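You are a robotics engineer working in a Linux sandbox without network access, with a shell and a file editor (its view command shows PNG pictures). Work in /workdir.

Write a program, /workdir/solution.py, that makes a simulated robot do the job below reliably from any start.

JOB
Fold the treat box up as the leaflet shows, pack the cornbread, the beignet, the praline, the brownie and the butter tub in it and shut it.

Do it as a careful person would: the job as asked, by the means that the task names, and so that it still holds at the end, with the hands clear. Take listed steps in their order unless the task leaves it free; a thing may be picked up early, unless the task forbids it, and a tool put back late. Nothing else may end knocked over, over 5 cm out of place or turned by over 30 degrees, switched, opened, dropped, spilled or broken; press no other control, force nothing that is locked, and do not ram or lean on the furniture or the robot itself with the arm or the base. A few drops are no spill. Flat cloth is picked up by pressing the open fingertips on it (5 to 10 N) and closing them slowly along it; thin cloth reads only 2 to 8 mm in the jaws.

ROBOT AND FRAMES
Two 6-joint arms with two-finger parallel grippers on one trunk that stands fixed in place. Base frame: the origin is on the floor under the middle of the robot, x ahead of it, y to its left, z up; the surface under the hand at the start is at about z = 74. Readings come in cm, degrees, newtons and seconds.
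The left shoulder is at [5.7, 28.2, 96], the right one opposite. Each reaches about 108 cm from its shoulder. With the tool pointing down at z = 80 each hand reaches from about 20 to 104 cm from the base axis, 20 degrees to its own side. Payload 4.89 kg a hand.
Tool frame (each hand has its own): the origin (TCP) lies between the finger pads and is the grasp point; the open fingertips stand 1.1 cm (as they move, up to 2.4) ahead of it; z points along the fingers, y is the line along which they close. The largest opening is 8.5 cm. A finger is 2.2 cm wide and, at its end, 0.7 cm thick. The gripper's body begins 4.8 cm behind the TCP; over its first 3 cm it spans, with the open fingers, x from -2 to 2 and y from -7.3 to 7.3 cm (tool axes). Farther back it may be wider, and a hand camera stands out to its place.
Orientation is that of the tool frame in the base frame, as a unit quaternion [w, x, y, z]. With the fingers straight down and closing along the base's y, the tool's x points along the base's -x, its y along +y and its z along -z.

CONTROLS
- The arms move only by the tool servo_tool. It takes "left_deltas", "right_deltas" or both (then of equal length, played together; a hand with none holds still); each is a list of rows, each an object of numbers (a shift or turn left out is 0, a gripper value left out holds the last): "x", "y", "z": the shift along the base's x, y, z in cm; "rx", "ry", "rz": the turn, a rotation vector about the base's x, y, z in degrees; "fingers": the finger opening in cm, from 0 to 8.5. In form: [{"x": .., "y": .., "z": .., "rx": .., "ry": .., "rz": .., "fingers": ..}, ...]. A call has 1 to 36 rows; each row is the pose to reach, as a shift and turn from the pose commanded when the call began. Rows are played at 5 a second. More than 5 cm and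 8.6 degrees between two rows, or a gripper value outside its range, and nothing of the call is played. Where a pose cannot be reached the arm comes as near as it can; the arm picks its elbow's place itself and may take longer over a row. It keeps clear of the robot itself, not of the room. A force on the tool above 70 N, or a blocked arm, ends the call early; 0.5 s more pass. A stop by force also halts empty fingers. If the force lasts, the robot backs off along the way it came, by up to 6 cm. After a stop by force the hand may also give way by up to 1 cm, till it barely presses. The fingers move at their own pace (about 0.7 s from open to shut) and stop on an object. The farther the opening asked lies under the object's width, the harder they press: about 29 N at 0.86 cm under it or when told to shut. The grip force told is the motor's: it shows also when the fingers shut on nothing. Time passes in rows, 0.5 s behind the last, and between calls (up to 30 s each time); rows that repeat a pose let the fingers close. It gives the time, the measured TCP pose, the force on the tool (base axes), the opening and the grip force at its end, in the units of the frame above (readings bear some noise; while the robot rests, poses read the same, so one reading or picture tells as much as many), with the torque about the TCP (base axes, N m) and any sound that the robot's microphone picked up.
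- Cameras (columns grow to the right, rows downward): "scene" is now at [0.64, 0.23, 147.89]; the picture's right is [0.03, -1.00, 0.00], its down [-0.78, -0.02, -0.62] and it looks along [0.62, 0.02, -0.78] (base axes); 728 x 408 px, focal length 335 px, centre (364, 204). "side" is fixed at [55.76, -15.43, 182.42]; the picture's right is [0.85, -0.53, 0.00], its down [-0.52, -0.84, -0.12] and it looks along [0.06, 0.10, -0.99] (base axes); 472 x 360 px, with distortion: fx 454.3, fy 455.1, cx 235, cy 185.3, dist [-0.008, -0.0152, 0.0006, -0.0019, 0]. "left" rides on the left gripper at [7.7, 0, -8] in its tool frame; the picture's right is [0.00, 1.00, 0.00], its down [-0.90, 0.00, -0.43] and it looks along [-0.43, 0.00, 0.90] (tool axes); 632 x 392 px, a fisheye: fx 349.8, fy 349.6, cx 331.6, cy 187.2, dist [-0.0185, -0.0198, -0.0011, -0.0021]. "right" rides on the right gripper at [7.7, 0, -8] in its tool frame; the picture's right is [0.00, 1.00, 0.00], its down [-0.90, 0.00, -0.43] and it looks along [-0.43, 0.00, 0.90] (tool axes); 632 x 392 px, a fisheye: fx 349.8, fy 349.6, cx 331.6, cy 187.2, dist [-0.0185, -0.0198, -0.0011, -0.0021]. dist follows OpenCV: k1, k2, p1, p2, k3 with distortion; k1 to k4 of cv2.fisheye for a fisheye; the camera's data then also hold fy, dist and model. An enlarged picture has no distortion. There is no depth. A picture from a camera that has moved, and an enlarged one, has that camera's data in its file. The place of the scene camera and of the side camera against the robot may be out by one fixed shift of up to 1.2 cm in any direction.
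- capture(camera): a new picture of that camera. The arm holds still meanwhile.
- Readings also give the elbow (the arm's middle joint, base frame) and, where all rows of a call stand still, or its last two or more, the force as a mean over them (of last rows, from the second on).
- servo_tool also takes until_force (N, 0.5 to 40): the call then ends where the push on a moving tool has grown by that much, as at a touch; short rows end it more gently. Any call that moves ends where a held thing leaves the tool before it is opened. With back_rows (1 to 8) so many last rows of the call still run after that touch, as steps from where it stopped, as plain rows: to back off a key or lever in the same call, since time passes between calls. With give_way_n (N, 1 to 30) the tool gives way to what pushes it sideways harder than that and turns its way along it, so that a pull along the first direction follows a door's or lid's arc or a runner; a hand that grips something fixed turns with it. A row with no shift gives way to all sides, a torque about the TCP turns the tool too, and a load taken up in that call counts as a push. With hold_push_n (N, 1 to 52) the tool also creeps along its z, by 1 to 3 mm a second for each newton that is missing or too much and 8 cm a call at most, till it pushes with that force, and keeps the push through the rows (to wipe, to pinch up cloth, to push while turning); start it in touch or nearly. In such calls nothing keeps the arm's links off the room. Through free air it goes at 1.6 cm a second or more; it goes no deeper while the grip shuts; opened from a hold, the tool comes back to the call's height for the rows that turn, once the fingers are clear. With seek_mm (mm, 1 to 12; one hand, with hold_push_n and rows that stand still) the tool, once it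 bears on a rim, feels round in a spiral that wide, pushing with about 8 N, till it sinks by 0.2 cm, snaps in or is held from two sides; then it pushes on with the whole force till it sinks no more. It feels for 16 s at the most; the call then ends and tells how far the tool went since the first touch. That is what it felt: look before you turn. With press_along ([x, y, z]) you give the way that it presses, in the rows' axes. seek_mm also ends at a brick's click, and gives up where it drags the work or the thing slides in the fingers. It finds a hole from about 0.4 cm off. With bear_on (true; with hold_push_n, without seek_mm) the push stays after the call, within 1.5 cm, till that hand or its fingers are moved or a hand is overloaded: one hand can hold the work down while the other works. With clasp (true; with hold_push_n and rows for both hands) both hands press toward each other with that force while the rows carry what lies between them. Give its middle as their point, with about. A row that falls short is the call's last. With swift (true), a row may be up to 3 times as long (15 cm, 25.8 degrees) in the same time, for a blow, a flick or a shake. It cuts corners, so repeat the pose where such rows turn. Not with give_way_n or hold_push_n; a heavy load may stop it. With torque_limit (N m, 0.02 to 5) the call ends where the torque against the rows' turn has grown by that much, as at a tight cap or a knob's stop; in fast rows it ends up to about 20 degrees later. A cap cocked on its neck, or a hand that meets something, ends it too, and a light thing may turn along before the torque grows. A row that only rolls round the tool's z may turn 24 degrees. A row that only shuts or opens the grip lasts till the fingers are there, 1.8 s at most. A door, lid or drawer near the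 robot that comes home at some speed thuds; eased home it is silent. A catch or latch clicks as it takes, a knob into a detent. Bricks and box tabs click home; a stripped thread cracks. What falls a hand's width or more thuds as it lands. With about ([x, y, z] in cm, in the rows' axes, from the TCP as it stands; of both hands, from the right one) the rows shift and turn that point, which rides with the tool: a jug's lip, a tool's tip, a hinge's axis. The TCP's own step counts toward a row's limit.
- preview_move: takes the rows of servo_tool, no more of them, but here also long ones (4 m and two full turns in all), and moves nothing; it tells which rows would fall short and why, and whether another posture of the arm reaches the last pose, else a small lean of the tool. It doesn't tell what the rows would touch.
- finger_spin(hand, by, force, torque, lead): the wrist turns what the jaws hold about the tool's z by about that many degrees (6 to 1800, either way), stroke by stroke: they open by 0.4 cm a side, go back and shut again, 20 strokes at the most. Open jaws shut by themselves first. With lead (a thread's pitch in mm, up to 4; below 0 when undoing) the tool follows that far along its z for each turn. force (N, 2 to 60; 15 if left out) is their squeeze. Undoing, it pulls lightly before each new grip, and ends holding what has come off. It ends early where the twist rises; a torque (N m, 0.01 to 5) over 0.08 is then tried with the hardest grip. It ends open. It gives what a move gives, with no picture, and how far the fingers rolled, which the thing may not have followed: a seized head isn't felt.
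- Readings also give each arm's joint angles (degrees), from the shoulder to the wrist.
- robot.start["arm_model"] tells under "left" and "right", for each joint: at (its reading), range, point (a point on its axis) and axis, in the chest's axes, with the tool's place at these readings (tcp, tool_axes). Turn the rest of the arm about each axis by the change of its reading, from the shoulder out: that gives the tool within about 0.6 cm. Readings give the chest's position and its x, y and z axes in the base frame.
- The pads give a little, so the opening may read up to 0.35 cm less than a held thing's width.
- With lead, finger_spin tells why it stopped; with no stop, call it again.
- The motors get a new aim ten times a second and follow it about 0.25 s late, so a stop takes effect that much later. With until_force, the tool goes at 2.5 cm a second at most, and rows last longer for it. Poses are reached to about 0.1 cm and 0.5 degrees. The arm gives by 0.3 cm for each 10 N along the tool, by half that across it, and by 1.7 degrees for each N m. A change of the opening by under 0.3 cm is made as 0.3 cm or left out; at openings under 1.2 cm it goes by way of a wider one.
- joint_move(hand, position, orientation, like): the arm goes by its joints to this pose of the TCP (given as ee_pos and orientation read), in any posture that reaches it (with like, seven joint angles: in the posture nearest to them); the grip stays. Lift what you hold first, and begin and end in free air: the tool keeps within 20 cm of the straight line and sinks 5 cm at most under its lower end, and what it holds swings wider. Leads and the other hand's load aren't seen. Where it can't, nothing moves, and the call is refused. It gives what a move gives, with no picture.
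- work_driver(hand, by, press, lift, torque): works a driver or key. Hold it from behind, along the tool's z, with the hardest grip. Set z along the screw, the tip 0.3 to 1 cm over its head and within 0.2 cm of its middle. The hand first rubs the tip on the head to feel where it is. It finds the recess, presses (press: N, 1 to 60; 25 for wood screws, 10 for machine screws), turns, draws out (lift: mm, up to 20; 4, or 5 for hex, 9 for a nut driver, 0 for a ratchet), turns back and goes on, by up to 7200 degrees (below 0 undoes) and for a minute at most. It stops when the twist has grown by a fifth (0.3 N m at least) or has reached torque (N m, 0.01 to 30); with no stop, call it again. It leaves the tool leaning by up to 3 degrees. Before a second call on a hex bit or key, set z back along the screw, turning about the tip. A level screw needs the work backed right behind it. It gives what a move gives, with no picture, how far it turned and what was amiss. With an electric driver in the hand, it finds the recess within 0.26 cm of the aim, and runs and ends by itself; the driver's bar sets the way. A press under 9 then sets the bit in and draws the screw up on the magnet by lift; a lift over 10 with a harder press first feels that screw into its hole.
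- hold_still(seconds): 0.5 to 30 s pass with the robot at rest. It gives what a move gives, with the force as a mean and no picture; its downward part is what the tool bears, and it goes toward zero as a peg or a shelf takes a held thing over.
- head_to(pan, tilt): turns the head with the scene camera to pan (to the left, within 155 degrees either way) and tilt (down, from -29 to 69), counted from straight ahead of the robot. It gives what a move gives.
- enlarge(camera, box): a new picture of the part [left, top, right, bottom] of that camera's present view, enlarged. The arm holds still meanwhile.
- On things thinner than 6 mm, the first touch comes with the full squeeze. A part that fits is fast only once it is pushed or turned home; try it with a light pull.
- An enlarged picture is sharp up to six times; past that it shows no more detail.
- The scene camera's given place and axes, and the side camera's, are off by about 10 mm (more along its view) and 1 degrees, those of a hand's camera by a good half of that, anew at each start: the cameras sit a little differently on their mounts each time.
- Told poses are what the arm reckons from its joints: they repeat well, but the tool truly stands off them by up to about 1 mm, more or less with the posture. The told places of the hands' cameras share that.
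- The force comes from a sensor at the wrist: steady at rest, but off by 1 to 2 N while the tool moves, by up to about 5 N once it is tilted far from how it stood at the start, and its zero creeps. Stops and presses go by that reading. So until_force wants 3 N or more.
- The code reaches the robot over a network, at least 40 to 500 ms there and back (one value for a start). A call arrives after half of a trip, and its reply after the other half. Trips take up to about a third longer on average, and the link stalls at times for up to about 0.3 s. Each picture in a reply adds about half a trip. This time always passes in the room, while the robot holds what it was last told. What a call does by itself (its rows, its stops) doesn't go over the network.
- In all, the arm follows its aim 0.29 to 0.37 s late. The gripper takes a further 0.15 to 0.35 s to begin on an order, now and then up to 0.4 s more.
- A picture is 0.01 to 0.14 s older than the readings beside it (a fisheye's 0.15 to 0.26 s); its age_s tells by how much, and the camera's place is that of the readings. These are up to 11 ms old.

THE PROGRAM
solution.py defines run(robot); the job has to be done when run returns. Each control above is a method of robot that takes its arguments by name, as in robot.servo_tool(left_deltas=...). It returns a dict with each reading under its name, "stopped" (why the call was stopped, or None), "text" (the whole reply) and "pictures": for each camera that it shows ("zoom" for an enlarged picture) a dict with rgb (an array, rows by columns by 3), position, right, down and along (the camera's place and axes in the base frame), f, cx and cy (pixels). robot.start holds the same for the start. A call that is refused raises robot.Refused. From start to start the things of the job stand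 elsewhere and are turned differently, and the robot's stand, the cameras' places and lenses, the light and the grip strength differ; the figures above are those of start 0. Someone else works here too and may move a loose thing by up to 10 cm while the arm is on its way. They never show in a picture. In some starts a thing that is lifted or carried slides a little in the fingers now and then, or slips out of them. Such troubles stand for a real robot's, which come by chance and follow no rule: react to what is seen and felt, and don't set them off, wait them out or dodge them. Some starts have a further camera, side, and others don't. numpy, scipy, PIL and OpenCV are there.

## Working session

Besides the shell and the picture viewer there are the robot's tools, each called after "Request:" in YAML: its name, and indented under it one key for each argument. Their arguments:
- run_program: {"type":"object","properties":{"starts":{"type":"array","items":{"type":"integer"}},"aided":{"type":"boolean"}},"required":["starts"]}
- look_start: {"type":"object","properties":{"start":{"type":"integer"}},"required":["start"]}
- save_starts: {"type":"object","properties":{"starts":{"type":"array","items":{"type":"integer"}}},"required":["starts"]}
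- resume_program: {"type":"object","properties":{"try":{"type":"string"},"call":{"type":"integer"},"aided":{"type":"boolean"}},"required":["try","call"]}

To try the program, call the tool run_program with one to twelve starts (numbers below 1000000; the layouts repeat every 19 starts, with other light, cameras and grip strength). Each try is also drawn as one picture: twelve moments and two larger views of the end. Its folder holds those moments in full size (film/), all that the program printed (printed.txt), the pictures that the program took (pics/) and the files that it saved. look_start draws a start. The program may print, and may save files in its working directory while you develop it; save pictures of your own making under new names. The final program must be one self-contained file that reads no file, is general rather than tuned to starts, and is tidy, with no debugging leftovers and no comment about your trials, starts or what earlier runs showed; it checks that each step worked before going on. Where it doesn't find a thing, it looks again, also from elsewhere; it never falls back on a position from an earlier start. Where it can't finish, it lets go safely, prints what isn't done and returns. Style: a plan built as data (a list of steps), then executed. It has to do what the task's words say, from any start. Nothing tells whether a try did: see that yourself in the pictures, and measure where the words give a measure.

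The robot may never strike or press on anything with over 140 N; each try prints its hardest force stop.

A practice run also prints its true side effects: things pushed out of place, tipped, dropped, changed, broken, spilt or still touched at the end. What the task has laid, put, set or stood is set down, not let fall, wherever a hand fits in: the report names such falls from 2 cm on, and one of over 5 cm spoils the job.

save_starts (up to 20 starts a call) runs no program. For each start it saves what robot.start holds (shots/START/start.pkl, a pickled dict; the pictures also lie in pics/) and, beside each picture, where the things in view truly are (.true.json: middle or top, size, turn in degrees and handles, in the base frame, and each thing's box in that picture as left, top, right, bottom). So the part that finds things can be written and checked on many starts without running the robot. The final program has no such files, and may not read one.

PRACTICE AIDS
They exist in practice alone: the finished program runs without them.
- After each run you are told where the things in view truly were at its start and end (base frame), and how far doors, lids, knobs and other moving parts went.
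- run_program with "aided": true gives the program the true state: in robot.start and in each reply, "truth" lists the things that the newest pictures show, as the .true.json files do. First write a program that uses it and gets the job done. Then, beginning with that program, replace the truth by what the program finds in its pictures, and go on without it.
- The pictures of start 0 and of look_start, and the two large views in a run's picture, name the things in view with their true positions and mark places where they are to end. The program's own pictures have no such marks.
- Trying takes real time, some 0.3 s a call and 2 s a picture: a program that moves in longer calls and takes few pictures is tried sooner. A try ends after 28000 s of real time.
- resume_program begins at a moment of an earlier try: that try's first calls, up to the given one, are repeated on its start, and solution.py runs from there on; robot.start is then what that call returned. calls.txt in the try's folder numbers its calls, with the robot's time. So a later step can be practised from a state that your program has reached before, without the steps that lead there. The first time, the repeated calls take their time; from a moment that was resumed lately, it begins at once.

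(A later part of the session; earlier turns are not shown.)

Request:
run_program:
  starts: [38,40,41,48,50,56]
  aided: true

```text
start 38: the program ran to its end; ended at 1153 s after 537 calls; force stops 0; side effects: none; picture: runs/067_start38/film.png
truly, at the start (base frame, cm): treat box middle [77.2, -12.7, 74.1], turned -167.0 degrees; cornbread middle [38.9, 13.5, 75.9], turned -42.0 degrees; treat box inside top [77.3, -12.8, 74.2], turned -167.0 degrees; beignet middle [50.0, 1.9, 76.0], turned -43.0 degrees; praline middle [47.6, 16.3, 75.7], turned -26.0 degrees; brownie middle [44.4, 7.7, 75.8], turned -52.0 degrees; butter tub middle [53.1, 10.5, 75.9], turned -46.0 degrees; box leaflet middle [58.8, 30.4, 87.3], turned -45.0 degrees; treat box right back ear middle [68.6, -25.1, 74.1], turned to 0.0 degrees (shut 90.0, open 0.0); treat box right lid wing middle [71.9, -34.9, 74.1], turned to 0.0 degrees (shut 90.0, open 0.0); treat box right side middle [66.2, -15.3, 74.1], turned to -0.0 degrees (shut 90.0, open 0.0); treat box back wall middle [79.6, -22.6, 74.1], turned to -0.0 degrees (shut 90.0, open 0.0); treat box lid middle [81.9, -32.1, 74.1], turned to -0.0 degrees (shut 90.0, open 0.0); teal cutting board middle [47.3, 10.5, 74.4], turned -46.0 degrees; treat box lid flap middle [84.0, -41.3, 74.1], turned to 0.0 degrees (shut 90.0, open 0.0); treat box right front ear middle [63.9, -5.4, 74.1], turned to -0.0 degrees (shut 90.0, open 0.0)
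truly, at the end (base frame, cm): treat box middle [67.4, -8.5, 74.1], turned -175.0 degrees; cornbread middle [70.9, -12.6, 75.3], turned -86.0 degrees; treat box inside top [67.5, -8.6, 74.2], turned -175.0 degrees; beignet middle [64.3, -13.2, 75.4], turned -86.0 degrees; praline middle [62.3, -7.0, 75.1], turned -85.0 degrees; brownie middle [72.2, -6.4, 75.2], turned -85.0 degrees; butter tub middle [67.3, -7.0, 75.3], turned -57.0 degrees; treat box wall top middle [66.8, -1.3, 79.5], turned to 87.6 degrees (shut 90.0, open 0.0); treat box lid middle [67.5, -9.1, 79.4], turned to 92.8 degrees (shut 90.0, open 0.0); treat box left front ear middle [72.4, -0.8, 76.7], turned to 89.6 degrees (shut 90.0, open 0.0); treat box lid flap middle [66.9, -1.9, 77.1], turned to 87.1 degrees (shut 90.0, open 0.0); treat box inner wall middle [66.8, -1.6, 76.9], turned to 91.7 degrees (shut 90.0, open 0.0); treat box front wall middle [66.8, -1.0, 76.8], turned to 89.5 degrees (shut 90.0, open 0.0); treat box left lid wing middle [75.3, -8.0, 77.3], turned to 99.6 degrees (shut 90.0, open 0.0); treat box left back ear middle [73.7, -15.2, 76.7], turned to 89.6 degrees (shut 90.0, open 0.0); treat box left side middle [76.0, -7.8, 76.8], turned to 91.2 degrees (shut 90.0, open 0.0)
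truly, parts that move: treat box right back ear turns from 90 (shut) to 0 (open) degrees: 0 at the start, -58.2 to 154.5 on the way, 89.6 at the end; treat box right lid wing turns from 90 (shut) to 0 (open) degrees: 0 at the start, -0.3 to 168.7 on the way, 99 at the end; treat box right side turns from 90 (shut) to 0 (open) degrees: -0 at the start, -0 to 157.3 on the way, 91.2 at the end; treat box back wall turns from 90 (shut) to 0 (open) degrees: -0 at the start, -1.8 to 90.5 on the way, 87.8 at the end; treat box lid turns from 90 (shut) to 0 (open) degrees: -0 at the start, -0 to 92.8 on the way, 92.8 at the end; treat box lid flap turns from 90 (shut) to 0 (open) degrees: 0 at the start, -0.1 to 109.8 on the way, 87.1 at the end; treat box right front ear turns from 90 (shut) to 0 (open) degrees: -0 at the start, -58.2 to 154.3 on the way, 89.6 at the end; treat box left lid wing turns from 90 (shut) to 0 (open) degrees: 0 at the start, 0 to 169.7 on the way, 99.6 at the end
164
   saw [-0.   0.1]-0.2 m0.97/825 ns1/0 nfe-1/0 nbe-12
   confirm m0.74/595 [-0.08  0.17]-0.2
   saw [-0.09  0.08]+0.3 m1.00/855 ns92/92 nfe-30/-30 nbe-30/-30
4 fold in the near back ear #124 t276
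   saw [-0.09  0.08]+0.3 m1.00/815 ns92/92 nbe88/91
5 fold in the far back ear #142 t319
   saw [-0.13  0.09]+0.2 m1.00/762 fs91/92 fbe88/91
6 fold in the near front ear #160 t362
   ! 162 ['the left forearm leant on something, up to 5 N']
   ! 163 ['the left forearm leant on something, up to 6 N']
   saw [-0.04  0.05]+0.1 m1.00/880 ns92/92 nfe88/91
7 fold in the far front ear #178 t405
   saw [-0.06  0.06]+0.1 m1.00/766 fs91/92 ffe88/89
8 fold up the front wall #196 t448
   saw [-0.1   0.08]+0.2 m1.00/782 fw2/0 wt-6/5 iw12/3
   saw [-0.1   0.05]+0.3 m1.00/797 fw44/43 wt6/14 iw12/7
9 roll the inner wall over the ears #243 t542
   saw [-0.11  0.01]+0.5 m1.00/624 fw89/90 wt90/81 iw90/98
10 press the tabs home #267 t591
   ! 271 ['heard: click, click']
   saw [-0.13  0.03]+0.6 m1.00/691
11 slide the tray up to the cutting b #276 t609
   goal [ 12.5  -35.59] -40
   saw [-0.15  0.  ]-0.2 m1.00/851
12 fold up the far wing #287 t648
   stance 0.7 right cam-180 lean13@-180 hold [ -2. -17.] cam90 lean25@90
   saw [-0.1   0.01]+0.3 m1.00/777 fw102/100
13 fold up the near wing #312 t699
   saw [-0.14  0.04]-0.4 m1.00/771 nw97
14 fold up the flap #340 t755
   confirm m1.00/90 [-0.24  0.05]-0.4
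   saw [-0.11 -0.01]-0.2 m1.00/769 flap62
15 lift the lid off the table #363 t803
   saw [-0.07 -0.02]-0.2 m1.00/788 bw4 lid14/15
16 fold up the back wall #378 t841
   saw [-0.14 -0.02]-0.0 m1.00/643 bw44 lid23/24
17 pack the cornbread #394 t879
   hover [ 0.01 -0.03]-0.1 right score1.0 turn0 lean0 open6.4
   grip 4.47 reads 4.51 2.1N
   put True [0.29 0.01 1.3 ]
18 pack the beignet #417 t925
   hover [-0.44  0.03]-2.7 right score0.9 turn180 lean0 open6.5
   grip 4.30 reads 4.41 1.9N
   put True [-0.36 -0.28  1.4 ]
19 pack the praline #443 t972
   hover [-0.14 -0.04]+4.3 right score1.1 turn270 lean0 open6.1
   grip 4.00 reads 4.12 3.7N
   put True [-0.24  0.32  1.1 ]
20 pack the brownie #465 t1014
   hover [-0.11 -0.15]+0.0 right score1.1 turn180 lean0 open6.0
   grip 3.85 reads 3.89 1.3N
   put True [0.17 0.06 1.2 ]
21 pack the butter tub #489 t1060
   hover [-0.16  0.03]-27.9 left score1.0 turn0 lean0 open6.3
   grip 4.25 reads 4.43 5.1N
   put True [-0.01 -0.11  1.3 ]
22 shut the lid #510 t1102
   saw [-0.1  0. ]-0.1 m1.00/552 bw87 lid91/93 flap88/87 fw92/100 nw92
ALL DONE t1152

start 40: the program ran to its end; ended at 524 s after 220 calls; force stops 0; side effects: none; picture: runs/067_start40/film.png
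truly, at the start (base frame, cm): treat box middle [31.5, -30.3, 74.1], turned -177.0 degrees; cornbread middle [26.6, 13.5, 75.9], turned -84.0 degrees; treat box inside top [31.5, -30.4, 74.2], turned -177.0 degrees; beignet middle [27.1, -2.5, 76.0], turned -85.0 degrees; praline middle [34.9, 9.7, 75.7], turned -68.0 degrees; brownie middle [26.8, 5.5, 75.8], turned -94.0 degrees; butter tub middle [35.2, 1.7, 75.9], turned -88.0 degrees; box leaflet middle [51.9, 10.5, 87.3], turned -90.0 degrees; treat box left back ear middle [43.4, -39.7, 74.1], turned to 0.0 degrees (shut 90.0, open 0.0); treat box left side middle [42.8, -29.6, 74.1], turned to -0.0 degrees (shut 90.0, open 0.0); treat box left lid wing middle [43.1, -49.9, 74.1], turned to 0.0 degrees (shut 90.0, open 0.0); teal cutting board middle [30.8, 5.6, 74.4], turned -88.0 degrees; treat box left front ear middle [42.1, -19.5, 74.1], turned to -0.0 degrees (shut 90.0, open 0.0); treat box back wall middle [32.1, -40.4, 74.1], turned to -0.0 degrees (shut 90.0, open 0.0); treat box lid middle [32.7, -50.2, 74.1], turned to 0.0 degrees (shut 90.0, open 0.0); treat box front wall middle [30.9, -20.1, 74.1], turned to -0.0 degrees (shut 90.0, open 0.0)
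truly, at the end (base frame, cm): treat box middle [38.3, -29.9, 74.1], turned 179.0 degrees; cornbread middle [26.6, 13.5, 75.9], turned -84.0 degrees; treat box inside top [38.3, -30.0, 74.2], turned 179.0 degrees; beignet middle [27.1, -2.5, 76.0], turned -85.0 degrees; praline middle [34.9, 9.7, 75.7], turned -68.0 degrees; brownie middle [26.8, 5.5, 75.8], turned -94.0 degrees; butter tub middle [35.2, 1.7, 75.9], turned -88.0 degrees; treat box left front ear middle [45.7, -22.7, 77.8], turned to 87.0 degrees (shut 90.0, open 0.0); treat box right front ear middle [32.8, -22.6, 76.8], turned to 90.1 degrees (shut 90.0, open 0.0); treat box left back ear middle [45.6, -38.1, 77.8], turned to 73.2 degrees (shut 90.0, open 0.0); treat box right back ear middle [32.4, -37.6, 76.8], turned to 77.5 degrees (shut 90.0, open 0.0); treat box left side middle [48.2, -30.1, 76.5], turned to 62.1 degrees (shut 90.0, open 0.0); treat box front wall middle [38.5, -19.7, 74.1], turned to 0.1 degrees (shut 90.0, open 0.0); treat box back wall middle [38.1, -40.1, 74.1], turned to -0.0 degrees (shut 90.0, open 0.0); treat box right side middle [29.7, -29.7, 76.8], turned to 89.9 degrees (shut 90.0, open 0.0); treat box lid middle [37.9, -49.9, 74.2], turned to 0.7 degrees (shut 90.0, open 0.0)
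truly, parts that move: treat box left back ear turns from 90 (shut) to 0 (open) degrees: 0 at the start, -66.2 to 153 on the way, 73.2 at the end; treat box left side turns from 90 (shut) to 0 (open) degrees: -0 at the start, -0 to 159.6 on the way, 62.1 at the end; treat box left lid wing turns from 90 (shut) to 0 (open) degrees: 0 at the start, 0 to 0.6 on the way, 0.5 at the end; treat box left front ear turns from 90 (shut) to 0 (open) degrees: -0 at the start, -66.3 to 159.2 on the way, 87 at the end; treat box back wall turns from 90 (shut) to 0 (open) degrees: -0 at the start, -3.6 to 0.3 on the way, -0 at the end; treat box lid turns from 90 (shut) to 0 (open) degrees: 0 at the start, -0.1 to 13.6 on the way, 0.7 at the end; treat box front wall turns from 90 (shut) to 0 (open) degrees: -0 at the start, -0.1 to 0.9 on the way, 0.1 at the end; treat box lid flap turns from 90 (shut) to 0 (open) degrees: 0 at the start, 0 to 0.2 on the way, 0.2 at the end
0 find the table, the cutting board  #0 t0
   survey [-0.1  -0.08]+0.4 m1.00 box [ 12.26 -40.78] 4 board [ 0.39 -0.06]-0.4
1 slide the blank to where both hand #25 t42
   goal [ 18.5  -41.27] 0
   saw [-0.04 -0.12]+0.3 m0.98/699
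2 fold up the far side #39 t99
   saw [-0.07 -0.12]-0.1 m1.00/643 fs94/93 ffe-35/-35 fbe-35/-35
3 fold up the near side #63 t146
   saw [-0.06 -0.11]-0.6 m0.99/823 ns92/92 nfe-29/-30 nbe-29/-30
4 fold in the near back ear #88 t201
   stance 0.5 right cam80 lean13@-0 hold [0. 3.] cam60 lean25@60
   saw [-0.04 -0.09]-0.2 m0.99/842 ns87/86 nbe88/77
5 fold in the far back ear #107 t246
   saw [-0.06 -0.08]-0.4 m1.00/695 fs92/92 fbe88/90 nbe88/77
6 fold in the near front ear #125 t290
   stance 0.9 left cam-80 lean7@-0 hold [ 3. -2.] cam180 lean38@0
   saw [-0.1  -0.06]+0.2 m0.99/748 fbe88/73 ns91/92 nfe88/90 nbe88/77
7 fold in the far front ear #143 t338
   saw [-0.03 -0.16]-0.2 m0.98/739 fs64/62 ffe94/94 nbe88/77
   saw [-0.12 -0.19]-0.1 m0.97/639 fs63/62 ffe88/89 nbe88/77
   saw [-0.05 -0.15]-0.1 m0.96/597 fs63/62 ffe82/88 nbe88/77
   saw [-0.06 -0.19]-0.2 m0.94/631 fs63/62 ffe82/87 nbe88/78
GAVE UP

start 41: the program ran to its end; ended at 1120 s after 559 calls; force stops 0; side effects: none; picture: runs/067_start41/film.png
truly, at the start (base frame, cm): treat box middle [39.3, -21.7, 74.1], turned 175.0 degrees; cornbread middle [27.9, 25.5, 75.9], turned -90.0 degrees; treat box inside top [39.3, -21.8, 74.2], turned 175.0 degrees; beignet middle [26.6, 9.5, 76.0], turned -91.0 degrees; praline middle [35.7, 20.9, 75.7], turned -74.0 degrees; brownie middle [27.3, 17.5, 75.8], turned -100.0 degrees; butter tub middle [35.1, 12.9, 75.9], turned -94.0 degrees; box leaflet middle [51.9, 20.5, 87.3], turned -90.0 degrees; treat box left front ear middle [51.5, -12.7, 74.1], turned to -0.0 degrees (shut 90.0, open 0.0); treat box left side middle [50.6, -22.8, 74.1], turned to -0.0 degrees (shut 90.0, open 0.0); treat box front wall middle [40.3, -11.6,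 74.1], turned to -0.0 degrees (shut 90.0, open 0.0); treat box wall top middle [40.6, -8.7, 74.1], turned to -0.0 degrees (shut 90.0, open 0.0); treat box inner wall middle [40.9, -5.8, 74.1], turned to -0.0 degrees (shut 90.0, open 0.0); teal cutting board middle [31.3, 17.2, 74.4], turned -94.0 degrees; treat box left back ear middle [49.6, -32.9, 74.1], turned to 0.0 degrees (shut 90.0, open 0.0); treat box back wall middle [38.4, -31.8, 74.1], turned to -0.0 degrees (shut 90.0, open 0.0)
truly, at the end (base frame, cm): treat box middle [35.4, -12.4, 74.1], turned -159.0 degrees; cornbread middle [40.1, -15.5, 75.3], turned -159.0 degrees; treat box inside top [35.5, -12.5, 74.2], turned -159.0 degrees; beignet middle [33.9, -17.6, 75.4], turned -159.0 degrees; praline middle [30.5, -12.5, 75.1], turned -69.0 degrees; brownie middle [39.7, -9.1, 75.2], turned -159.0 degrees; butter tub middle [34.9, -10.9, 75.3], turned -119.0 degrees; treat box wall top middle [32.9, -5.6, 79.5], turned to 88.0 degrees (shut 90.0, open 0.0); treat box lid middle [35.6, -12.9, 79.5], turned to 92.5 degrees (shut 90.0, open 0.0); treat box lid flap middle [33.1, -6.2, 77.1], turned to 87.4 degrees (shut 90.0, open 0.0); treat box inner wall middle [33.0, -5.8, 76.9], turned to 91.2 degrees (shut 90.0, open 0.0); treat box front wall middle [32.8, -5.4, 76.8], turned to 89.5 degrees (shut 90.0, open 0.0); treat box left front ear middle [38.1, -3.6, 76.7], turned to 89.6 degrees (shut 90.0, open 0.0); treat box left lid wing middle [42.9, -9.8, 77.4], turned to 98.2 degrees (shut 90.0, open 0.0); treat box right front ear middle [27.6, -7.6, 76.7], turned to 89.6 degrees (shut 90.0, open 0.0); treat box right back ear middle [32.7, -21.1, 76.7], turned to 89.6 degrees (shut 90.0, open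 0.0)
truly, parts that move: treat box left front ear turns from 90 (shut) to 0 (open) degrees: -0 at the start, -61.3 to 157.2 on the way, 89.6 at the end; treat box left side turns from 90 (shut) to 0 (open) degrees: -0 at the start, -0 to 158.2 on the way, 91.2 at the end; treat box front wall turns from 90 (shut) to 0 (open) degrees: -0 at the start, -0.1 to 90.5 on the way, 89.5 at the end; treat box wall top turns from 90 (shut) to 0 (open) degrees: -0 at the start, -0 to 103 on the way, 88 at the end; treat box inner wall turns from 90 (shut) to 0 (open) degrees: -0 at the start, -0 to 105.7 on the way, 91.2 at the end; treat box left back ear turns from 90 (shut) to 0 (open) degrees: 0 at the start, -61.3 to 155.4 on the way, 89.6 at the end; treat box back wall turns from 90 (shut) to 0 (open) degrees: -0 at the start, -0.2 to 90.5 on the way, 87.8 at the end; treat box left lid wing turns from 90 (shut) to 0 (open) degrees: 0 at the start, 0 to 167.8 on the way, 98.2 at the end
31
3 fold up the near side #65 t124
   saw [ 0.11 -0.04]+0.4 m1.00/829 ns93/93 nfe-34 nbe-33/-34
4 fold in the near back ear #90 t172
   confirm m0.68/832 [ 0.11 -0.04]+0.4
   saw [ 0.22 -0.03]-0.3 m1.00/807 ns90/91 nbe88/90
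5 fold in the far back ear #108 t214
   saw [ 0.07 -0.11]-0.1 m1.00/716 fs91/92 fbe88/91
6 fold in the near front ear #126 t255
   saw [ 0.14 -0.13]-0.3 m1.00/977 ns92/92 nfe88/91
7 fold in the far front ear #144 t299
   saw [ 0.16 -0.1 ]-0.2 m1.00/913 fs91/92 ffe92/91
8 fold up the front wall #162 t343
   saw [ 0.1  -0.12]-0.1 m1.00/902 fw4/0 wt-0 iw4
   saw [ 0.13 -0.11]-0.1 m1.00/856 fw44/42 wt12/14 iw4/7
9 roll the inner wall over the ears #208 t424
   saw [ 0.14 -0.1 ]-0.0 m1.00/803 fw89/90 wt90/82 iw90/98
10 press the tabs home #232 t471
   ! 236 ['heard: click, click']
   saw [ 0.17 -0.11]+0.0 m1.00/799
11 slide the tray up to the cutting b #241 t486
   goal [ 14.   -32.66] 20
   saw [ 0.04 -0.12]+0.1 m0.99/818
12 fold up the far wing #252 t528
   stance 0.9 left cam180 lean13@-180 hold [ -2. -23.] cam-120 lean25@-120
   saw [ 0.05 -0.09]+0.3 m0.99/829 fw101
13 fold up the near wing #279 t578
   stance 0.8 left cam180 lean13@0 hold [  2. -23.] cam120 lean38@-60
  the card's edge slips off the fingers
   saw [ 0.09 -0.18]-0.0 m1.00/831 nw-0/0
   saw [ 0.1  -0.11]-0.3 m0.98/880 nw100/99
14 fold up the flap #365 t731
   saw [ 0.11 -0.11]-0.3 m0.98/885 flap59
15 lift the lid off the table #389 t777
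   saw [ 0.08 -0.1 ]+0.3 m1.00/824 bw6 lid13/12
16 fold up the back wall #404 t813
   confirm m0.63/681 [ 0.08 -0.1 ]+0.3
   saw [ 0.09 -0.24]+0.8 m1.00/652 bw43 lid23/23
17 pack the cornbread #419 t849
   hover [ 0.06 -0.1 ]-0.4 right score1.0 turn180 lean0 open6.4
   grip 4.47 reads 4.51 1.6N
   put True [ 0.1  -0.16  1.3 ]
18 pack the beignet #440 t891
   hover [0.01 0.35]+2.9 right score0.9 turn0 lean0 open6.5
   grip 4.20 reads 4.27 2.3N
   put True [-0.18  0.02  1.4 ]
19 pack the praline #468 t946
   hover [0.07 0.03]+2.3 right score1.1 turn180 lean0 open6.1
   grip 3.83 reads 3.95 3.3N
   put True [ 0.01 -0.05  1.1 ]
20 pack the brownie #496 t997
   hover [0.27 0.03]-0.6 right score1.2 turn270 lean0 open6.0
   grip 3.95 reads 3.81 1.7N
   put True [ 0.35 -0.05  1.2 ]
21 pack the butter tub #514 t1034
   hover [0.13 0.2 ]+4.9 left score1.1 turn45 lean0 open6.3
   grip 4.30 reads 4.44 4.1N
   put True [-0.03 -0.03  1.3 ]
22 shut the lid #532 t1066
   saw [ 0.14 -0.08]-0.3 m0.93/667 bw88 lid91/92 flap88/87 fw92/98 nw92
ALL DONE t1119

start 48: the program ran to its end; ended at 636 s after 318 calls; force stops 0; side effects: none; picture: runs/067_start48/film.png
truly, at the start (base frame, cm): treat box middle [38.0, -29.3, 74.1], turned 158.0 degrees; cornbread middle [27.0, 15.6, 75.9], turned -88.0 degrees; treat box inside top [37.9, -29.4, 74.2], turned 158.0 degrees; beignet middle [26.3, -0.3, 76.0], turned -89.0 degrees; praline middle [35.0, 11.3, 75.7], turned -72.0 degrees; brownie middle [26.6, 7.6, 75.8], turned -98.0 degrees; butter tub middle [34.7, 3.3, 75.9], turned -92.0 degrees; box leaflet middle [51.9, 15.5, 87.3], turned -90.0 degrees; treat box left front ear middle [52.3, -24.1, 74.1], turned to -0.0 degrees (shut 90.0, open 0.0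); teal cutting board middle [30.6, 7.5, 74.4], turned -92.0 degrees; treat box left side middle [48.4, -33.5, 74.1], turned to -0.0 degrees (shut 90.0, open 0.0); treat box inner wall middle [44.0, -14.5, 74.1], turned to -0.0 degrees (shut 90.0, open 0.0); treat box wall top middle [42.9, -17.1, 74.1], turned to -0.0 degrees (shut 90.0, open 0.0); treat box front wall middle [41.8, -19.8, 74.1], turned to -0.0 degrees (shut 90.0, open 0.0); treat box left back ear middle [44.6, -42.9, 74.1], turned to 0.0 degrees (shut 90.0, open 0.0); treat box right front ear middle [31.4, -15.6, 74.1], turned to -0.0 degrees (shut 90.0, open 0.0)
truly, at the end (base frame, cm): treat box middle [38.4, -28.1, 74.1], turned 179.0 degrees; cornbread middle [27.0, 15.6, 75.9], turned -88.0 degrees; treat box inside top [38.4, -28.2, 74.2], turned 179.0 degrees; beignet middle [26.3, -0.3, 76.0], turned -89.0 degrees; praline middle [35.0, 11.3, 75.7], turned -72.0 degrees; brownie middle [26.6, 7.6, 75.8], turned -98.0 degrees; butter tub middle [34.7, 3.3, 75.9], turned -92.0 degrees; treat box left front ear middle [44.1, -21.0, 76.7], turned to 90.8 degrees (shut 90.0, open 0.0); treat box left side middle [46.9, -28.2, 76.8], turned to 91.2 degrees (shut 90.0, open 0.0); treat box right front ear middle [32.9, -20.9, 76.7], turned to 91.0 degrees (shut 90.0, open 0.0); treat box right back ear middle [32.6, -35.1, 76.7], turned to 92.4 degrees (shut 90.0, open 0.0); treat box left back ear middle [44.0, -35.3, 76.7], turned to 92.1 degrees (shut 90.0, open 0.0); treat box front wall middle [38.6, -17.9, 74.1], turned to 0.0 degrees (shut 90.0, open 0.0); treat box back wall middle [38.2, -38.3, 74.1], turned to 0.1 degrees (shut 90.0, open 0.0); treat box right side middle [29.9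, -28.0, 76.8], turned to 91.4 degrees (shut 90.0, open 0.0); treat box lid middle [38.1, -48.1, 74.1], turned to -0.1 degrees (shut 90.0, open 0.0)
truly, parts that move: treat box left front ear turns from 90 (shut) to 0 (open) degrees: -0 at the start, -66.6 to 157 on the way, 90.8 at the end; treat box left side turns from 90 (shut) to 0 (open) degrees: -0 at the start, -0 to 159.6 on the way, 91.2 at the end; treat box inner wall turns from 90 (shut) to 0 (open) degrees: -0 at the start, -0 to 4.7 on the way, 4.7 at the end; treat box wall top turns from 90 (shut) to 0 (open) degrees: -0 at the start, -0 to 5 on the way, 5 at the end; treat box front wall turns from 90 (shut) to 0 (open) degrees: -0 at the start, -0.1 to 0.6 on the way, 0 at the end; treat box left back ear turns from 90 (shut) to 0 (open) degrees: 0 at the start, -66.5 to 155.9 on the way, 92.1 at the end; treat box right front ear turns from 90 (shut) to 0 (open) degrees: -0 at the start, -62.9 to 154.6 on the way, 91 at the end; treat box left lid wing turns from 90 (shut) to 0 (open) degrees: 0 at the start, 0 to 0.6 on the way, 0.6 at the end
0 find the table, the cutting board  #0 t0
   survey [-0.01  0.09]-0.3 m1.00 box [ 18.52 -44.72] -22 board [ 0.26 -0.08]-0.8
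1 slide the blank to where both hand #25 t39
   goal [ 18.5  -43.43] 0
   saw [0.06 0.07]+0.1 m1.00/884
   off goal [-0.73 -0.42]-8.9
   saw [0.09 0.01]+0.0 m1.00/918
   off goal [-0.41 -0.07]-4.0
   saw [0.08 0.1 ]+0.5 m1.00/940
2 fold up the far side #67 t132
   saw [0.02 0.07]-0.0 m1.00/683 fs93/93 ffe-35/-35 fbe-35/-35
3 fold up the near side #92 t177
   saw [0.11 0.06]-0.5 m1.00/858 ns91/92 nfe-32 nbe-32/-33
4 fold in the near back ear #116 t226
   confirm m0.69/632 [0.01 0.06]-0.5
   saw [ 0.04 -0.  ]-0.4 m1.00/740 ns90/91 nbe88/93
5 fold in the far back ear #134 t268
   saw [ 0.02 -0.01]-0.3 m1.00/703 fs91/92 fbe88/92
6 fold in the near front ear #152 t309
   saw [0.09 0.03]-0.4 m1.00/862 ns91/92 nfe88/91
7 fold in the far front ear #170 t354
   saw [0.1 0.1]+0.0 m1.00/766 fs91/92 ffe88/91
8 fold up the front wall #188 t395
   saw [-0.06  3.33]+0.1 m0.61/786 fw48/0 wt14 iw12 fbe-1/92
9 roll the inner wall over the ears #220 t451
   saw [0.04 0.02]+0.0 m0.99/877 fw4/0 wt-0/5 iw4/5 fbe-1/92
   saw [ 0.12 -0.03]+0.1 m1.00/681 fw3/0 wt0 iw4 fbe-14/92
   saw [ 0.03 -0.01]+0.1 m1.00/734 fw3/0 wt-0 iw4 fbe-14/92
   saw [0.05 0.  ]+0.1 m1.00/718 fw3/0 wt-0 iw4 fbe-14/92
GAVE UP

start 50: the program ran to its end; ended at 1156 s after 557 calls; force stops 0; side effects: none; picture: runs/067_start50/film.png
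truly, at the start (base frame, cm): treat box middle [38.8, -23.6, 74.1], turned 176.0 degrees; cornbread middle [26.3, 21.7, 75.9], turned -84.0 degrees; treat box inside top [38.8, -23.7, 74.2], turned 176.0 degrees; beignet middle [26.9, 5.7, 76.0], turned -85.0 degrees; praline middle [34.6, 18.0, 75.7], turned -68.0 degrees; brownie middle [26.6, 13.7, 75.8], turned -94.0 degrees; butter tub middle [34.9, 10.0, 75.9], turned -88.0 degrees; box leaflet middle [51.8, 21.3, 87.3], turned -92.0 degrees; treat box left side middle [50.1, -24.3, 74.1], turned to -0.0 degrees (shut 90.0, open 0.0); treat box left front ear middle [50.7, -14.1, 74.1], turned to -0.0 degrees (shut 90.0, open 0.0); treat box left back ear middle [49.5, -34.4, 74.1], turned to 0.0 degrees (shut 90.0, open 0.0); treat box front wall middle [39.4, -13.4, 74.1], turned to -0.0 degrees (shut 90.0, open 0.0); treat box back wall middle [38.2, -33.7, 74.1], turned to -0.0 degrees (shut 90.0, open 0.0); treat box wall top middle [39.6, -10.5, 74.1], turned to -0.0 degrees (shut 90.0, open 0.0); treat box left lid wing middle [47.9, -44.5, 74.1], turned to 0.0 degrees (shut 90.0, open 0.0); treat box inner wall middle [39.8, -7.6, 74.1], turned to -0.0 degrees (shut 90.0, open 0.0)
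truly, at the end (base frame, cm): treat box middle [34.8, -12.5, 74.1], turned -158.0 degrees; cornbread middle [39.4, -15.5, 75.3], turned -68.0 degrees; treat box inside top [34.9, -12.6, 74.2], turned -158.0 degrees; beignet middle [33.6, -18.1, 75.4], turned -68.0 degrees; praline middle [29.7, -12.9, 75.1], turned -68.0 degrees; brownie middle [38.7, -9.3, 75.2], turned -158.0 degrees; butter tub middle [34.2, -11.0, 75.3], turned -108.0 degrees; treat box wall top middle [32.1, -5.8, 79.5], turned to 88.1 degrees (shut 90.0, open 0.0); treat box lid middle [35.0, -13.0, 79.5], turned to 92.4 degrees (shut 90.0, open 0.0); treat box lid flap middle [32.3, -6.4, 77.1], turned to 87.4 degrees (shut 90.0, open 0.0); treat box inner wall middle [32.2, -6.1, 76.9], turned to 91.2 degrees (shut 90.0, open 0.0); treat box front wall middle [32.0, -5.6, 76.8], turned to 89.5 degrees (shut 90.0, open 0.0); treat box left front ear middle [37.3, -3.7, 76.7], turned to 89.6 degrees (shut 90.0, open 0.0); treat box right back ear middle [32.2, -21.4, 76.8], turned to 89.5 degrees (shut 90.0, open 0.0); treat box right front ear middle [26.8, -8.0, 76.8], turned to 89.6 degrees (shut 90.0, open 0.0); treat box left lid wing middle [42.3, -9.7, 77.4], turned to 98.7 degrees (shut 90.0, open 0.0)
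truly, parts that move: treat box left side turns from 90 (shut) to 0 (open) degrees: -0 at the start, -0 to 160.2 on the way, 91.2 at the end; treat box left front ear turns from 90 (shut) to 0 (open) degrees: -0 at the start, -68.5 to 156.3 on the way, 89.6 at the end; treat box left back ear turns from 90 (shut) to 0 (open) degrees: 0 at the start, -68.4 to 154.2 on the way, 89.6 at the end; treat box front wall turns from 90 (shut) to 0 (open) degrees: -0 at the start, -0.1 to 90.5 on the way, 89.5 at the end; treat box back wall turns from 90 (shut) to 0 (open) degrees: -0 at the start, -0.4 to 90.5 on the way, 87.8 at the end; treat box wall top turns from 90 (shut) to 0 (open) degrees: -0 at the start, -0.1 to 103.2 on the way, 88.1 at the end; treat box left lid wing turns from 90 (shut) to 0 (open) degrees: 0 at the start, 0 to 168.8 on the way, 98.7 at the end; treat box inner wall turns from 90 (shut) to 0 (open) degrees: -0 at the start, -0 to 105.3 on the way, 91.2 at the end
 [-0.01  0.12]-0.4 m1.00/904 fs94/93 ffe-36/-36 fbe-36/-36
3 fold up the near side #63 t127
   saw [-0.03  0.06]-0.0 m1.00/823 ns92/92 nfe-30 nbe-30/-30
4 fold in the near back ear #88 t178
   confirm m0.74/650 [-0.13  0.05]-0.0
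   saw [-0.06  0.11]+0.1 m1.00/988 ns88/88 nbe88/84
5 fold in the far back ear #108 t224
   saw [-0.11  0.09]-0.0 m1.00/904 fs92/92 fbe88/91
6 fold in the near front ear #126 t267
   saw [-0.08  0.05]-0.1 m1.00/1022 ns92/92 nfe88/90
7 fold in the far front ear #144 t312
   saw [-0.07  0.04]-0.3 m1.00/953 fs92/92 ffe92/91
8 fold up the front wall #162 t355
   saw [-0.08  0.06]-0.3 m1.00/966 fw2/0 wt-0 iw5
   saw [-0.05 -0.02]-0.2 m1.00/943 fw42/41 wt8/15 iw12/7
9 roll the inner wall over the ears #207 t438
   saw [-0.03  0.05]-0.2 m1.00/853 fw89/90 wt90/82 iw90/98
10 press the tabs home #232 t489
   ! 236 ['heard: click, click']
   saw [-0.08  0.06]-0.1 m1.00/857
11 slide the tray up to the cutting b #241 t504
   goal [ 14.   -33.71] 20
   saw [0.01 0.09]-0.3 m1.00/777
12 fold up the far wing #252 t546
   stance 0.9 left cam-180 lean13@-180 hold [ -2. -23.] cam-120 lean25@-120
   saw [0.08 0.04]-0.2 m1.00/817 fw101
13 fold up the near wing #276 t595
   stance 0.7 left cam180 lean13@-0 hold [  2. -23.] cam120 lean38@-60
  the card's edge slips off the fingers
   saw [0.04 0.05]-0.5 m1.00/829 nw0/0
   saw [0.07 0.  ]+0.2 m1.00/875 nw99/99
14 fold up the flap #364 t756
   saw [0.08 0.08]+0.3 m1.00/866 flap64
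15 lift the lid off the table #385 t800
   saw [0.01 0.1 ]+0.2 m1.00/782 bw4 lid15/14
16 fold up the back wall #400 t838
   saw [ 0.01 -0.24]+0.1 m0.89/660 bw45 lid21/24
17 pack the cornbread #415 t880
   hover [ 0.01 -0.01]+0.4 left score0.4 turn90 lean0 open5.3
   grip 4.47 reads 4.53 1.8N
   put True [-0.08 -0.07  1.3 ]
18 pack the beignet #443 t934
   hover [-0.22 -0.02]-2.3 left score1.1 turn90 lean0 open6.5
   grip 4.40 reads 4.37 3.3N
   put True [ 0.  -0.2  1.4]
19 pack the praline #464 t970
   hover [-0.2  0.1]+3.1 right score1.2 turn180 lean0 open6.1
   grip 3.83 reads 3.91 5.5N
   put True [-0.1   0.03  1.1 ]
20 pack the brownie #492 t1024
   hover [-0.01 -0.05]-0.2 right score1.2 turn270 lean0 open6.0
   grip 3.95 reads 3.88 1.4N
   put True [0.   0.01 1.2 ]
21 pack the butter tub #510 t1062
   hover [-0.08  0.02]-5.2 left score1.2 turn45 lean0 open6.3
   grip 4.30 reads 4.43 4.2N
   put True [-0.   0.   1.3]
22 shut the lid #530 t1100
   saw [0.06 0.03]+0.0 m1.00/899 bw88 lid92/92 flap88/87 fw92/99 nw92
ALL DONE t1154

start 56: the program ran to its end; ended at 1200 s after 583 calls; force stops 0; side effects: none; picture: runs/067_start56/film.png
truly, at the start (base frame, cm): treat box middle [40.1, -22.9, 74.1], turned 154.0 degrees; cornbread middle [26.8, 20.2, 75.9], turned -84.0 degrees; treat box inside top [40.0, -23.1, 74.2], turned 154.0 degrees; beignet middle [27.3, 4.3, 76.0], turned -85.0 degrees; praline middle [35.1, 16.5, 75.7], turned -68.0 degrees; brownie middle [27.1, 12.2, 75.8], turned -94.0 degrees; butter tub middle [35.4, 8.5, 75.9], turned -88.0 degrees; box leaflet middle [52.9, 21.3, 87.3], turned -91.0 degrees; treat box left side middle [50.2, -27.9, 74.1], turned to -0.0 degrees (shut 90.0, open 0.0); treat box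 left front ear middle [54.6, -18.7, 74.1], turned to -0.0 degrees (shut 90.0, open 0.0); teal cutting board middle [31.1, 12.4, 74.4], turned -88.0 degrees; treat box left back ear middle [45.8, -36.9, 74.1], turned to 0.0 degrees (shut 90.0, open 0.0); treat box left lid wing middle [40.5, -45.7, 74.1], turned to 0.0 degrees (shut 90.0, open 0.0); treat box front wall middle [44.5, -13.8, 74.1], turned to -0.0 degrees (shut 90.0, open 0.0); treat box back wall middle [35.6, -32.1, 74.1], turned to -0.0 degrees (shut 90.0, open 0.0); treat box wall top middle [45.8, -11.1, 74.1], turned to -0.0 degrees (shut 90.0, open 0.0)
truly, at the end (base frame, cm): treat box middle [35.4, -14.0, 74.1], turned -159.0 degrees; cornbread middle [39.9, -16.9, 75.3], turned -160.0 degrees; treat box inside top [35.5, -14.1, 74.2], turned -159.0 degrees; beignet middle [33.8, -19.3, 75.4], turned -70.0 degrees; praline middle [30.3, -13.8, 75.1], turned -69.0 degrees; brownie middle [39.1, -10.7, 75.2], turned -158.0 degrees; butter tub middle [34.7, -12.4, 75.3], turned -102.0 degrees; treat box wall top middle [32.9, -7.2, 79.5], turned to 87.8 degrees (shut 90.0, open 0.0); treat box lid middle [35.6, -14.5, 79.5], turned to 92.5 degrees (shut 90.0, open 0.0); treat box lid flap middle [33.1, -7.8, 77.1], turned to 87.4 degrees (shut 90.0, open 0.0); treat box inner wall middle [33.0, -7.4, 76.9], turned to 91.5 degrees (shut 90.0, open 0.0); treat box front wall middle [32.8, -7.0, 76.8], turned to 89.5 degrees (shut 90.0, open 0.0); treat box left front ear middle [38.1, -5.2, 76.7], turned to 89.6 degrees (shut 90.0, open 0.0); treat box right front ear middle [27.6, -9.2, 76.8], turned to 89.6 degrees (shut 90.0, open 0.0); treat box right back ear middle [32.6, -22.8, 76.8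], turned to 89.5 degrees (shut 90.0, open 0.0); treat box left lid wing middle [42.9, -11.4, 77.4], turned to 98.6 degrees (shut 90.0, open 0.0)
truly, parts that move: treat box left side turns from 90 (shut) to 0 (open) degrees: -0 at the start, -0 to 159.6 on the way, 91.1 at the end; treat box left front ear turns from 90 (shut) to 0 (open) degrees: -0 at the start, -66.3 to 153.8 on the way, 89.6 at the end; treat box left back ear turns from 90 (shut) to 0 (open) degrees: 0 at the start, -66.3 to 155.3 on the way, 89.6 at the end; treat box left lid wing turns from 90 (shut) to 0 (open) degrees: 0 at the start, 0 to 168 on the way, 98.6 at the end; treat box front wall turns from 90 (shut) to 0 (open) degrees: -0 at the start, -0.1 to 90.5 on the way, 89.5 at the end; treat box back wall turns from 90 (shut) to 0 (open) degrees: -0 at the start, -3.7 to 90.5 on the way, 87.8 at the end; treat box wall top turns from 90 (shut) to 0 (open) degrees: -0 at the start, -0 to 102.8 on the way, 87.8 at the end; treat box lid turns from 90 (shut) to 0 (open) degrees: 0 at the start, -0.1 to 92.5 on the way, 92.5 at the end
0.16]+0.1 m1.00/748 fs93/93 ffe-34/-35 fbe-35/-35
3 fold up the near side #92 t189
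   saw [-0.13  0.12]-0.4 m1.00/754 ns92/92 nfe-29 nbe-30/-30
4 fold in the near back ear #118 t241
   saw [-0.14  0.23]+0.5 m1.00/746 ns91/92 nbe88/87
5 fold in the far back ear #137 t288
   saw [-0.07  0.22]+0.5 m1.00/740 fs91/92 fbe88/92
6 fold in the near front ear #155 t330
   saw [-0.03  0.2 ]+0.3 m1.00/828 ns90/90 nfe88/90
7 fold in the far front ear #173 t375
   saw [-0.01  0.2 ]-0.5 m1.00/904 fs92/92 ffe92/89
8 fold up the front wall #191 t418
   saw [-0.11  0.17]-0.3 m1.00/915 fw3/0 wt-0/5 iw3
   saw [-0.09  0.08]-0.4 m0.99/903 fw41/40 wt12/14 iw6/7
9 roll the inner wall over the ears #236 t500
   saw [-0.08  0.1 ]-0.2 m1.00/813 fw88/90 wt90/81 iw90/98
10 press the tabs home #261 t550
   ! 265 ['heard: click, click']
   saw [-0.09  0.11]-0.1 m1.00/815
11 slide the tray up to the cutting b #270 t566
   goal [ 14.   -36.26] 20
   saw [0.02 0.21]+0.1 m0.99/836
12 fold up the far wing #281 t607
   stance 0.9 left cam-180 lean13@-180 hold [ -2. -23.] cam-120 lean25@-120
   saw [0.03 0.17]+0.2 m0.99/826 fw101
13 fold up the near wing #308 t658
   stance 0.2 left cam180 lean13@-0 hold [  2. -23.] cam120 lean38@-60
  the card's edge slips off the fingers
   saw [0.08 0.11]+0.2 m1.00/855 nw4/0
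   saw [0.08 0.14]-0.0 m1.00/877 nw98/99
14 fold up the flap #393 t814
   saw [0.08 0.14]-0.0 m1.00/871 flap63
15 lift the lid off the table #415 t859
   saw [0.05 0.19]-0.4 m1.00/797 bw5 lid14/13
16 fold up the back wall #430 t890
   confirm m0.67/700 [0.05 0.19]-0.4
   saw [-0.05  0.13]-0.3 m0.99/689 bw44 lid22/24
17 pack the cornbread #445 t926
   hover [-0.12 -0.  ]+0.1 right score1.0 turn0 lean0 open6.4
   grip 4.47 reads 4.47 4.5N
   put True [ 0.2  -0.08  1.3 ]
18 pack the beignet #466 t974
   hover [-0.28  0.02]-3.4 left score1.0 turn90 lean0 open6.5
   grip 4.20 reads 4.32 3.7N
   put True [-0.12 -0.32  1.4 ]
19 pack the praline #493 t1019
   hover [-0.19  0.11]+4.5 right score1.0 turn180 lean0 open6.1
   grip 4.08 reads 4.12 4.7N
   put True [0.07 0.23 1.1 ]
20 pack the brownie #511 t1056
   hover [-0.08 -0.12]-0.5 right score1.1 turn270 lean0 open6.0
   grip 3.80 reads 3.83 1.5N
   put True [-0.1   0.02  1.2 ]
21 pack the butter tub #538 t1110
   hover [-0.15  0.  ]+32.7 left score1.0 turn0 lean0 open6.3
   grip 4.30 reads 4.44 2.8N
   put True [-0.06 -0.01  1.3 ]
22 shut the lid #556 t1144
   saw [0.05 0.22]-0.6 m1.00/629 bw87 lid92/92 flap88/87 fw92/99 nw92
ALL DONE t1198
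```

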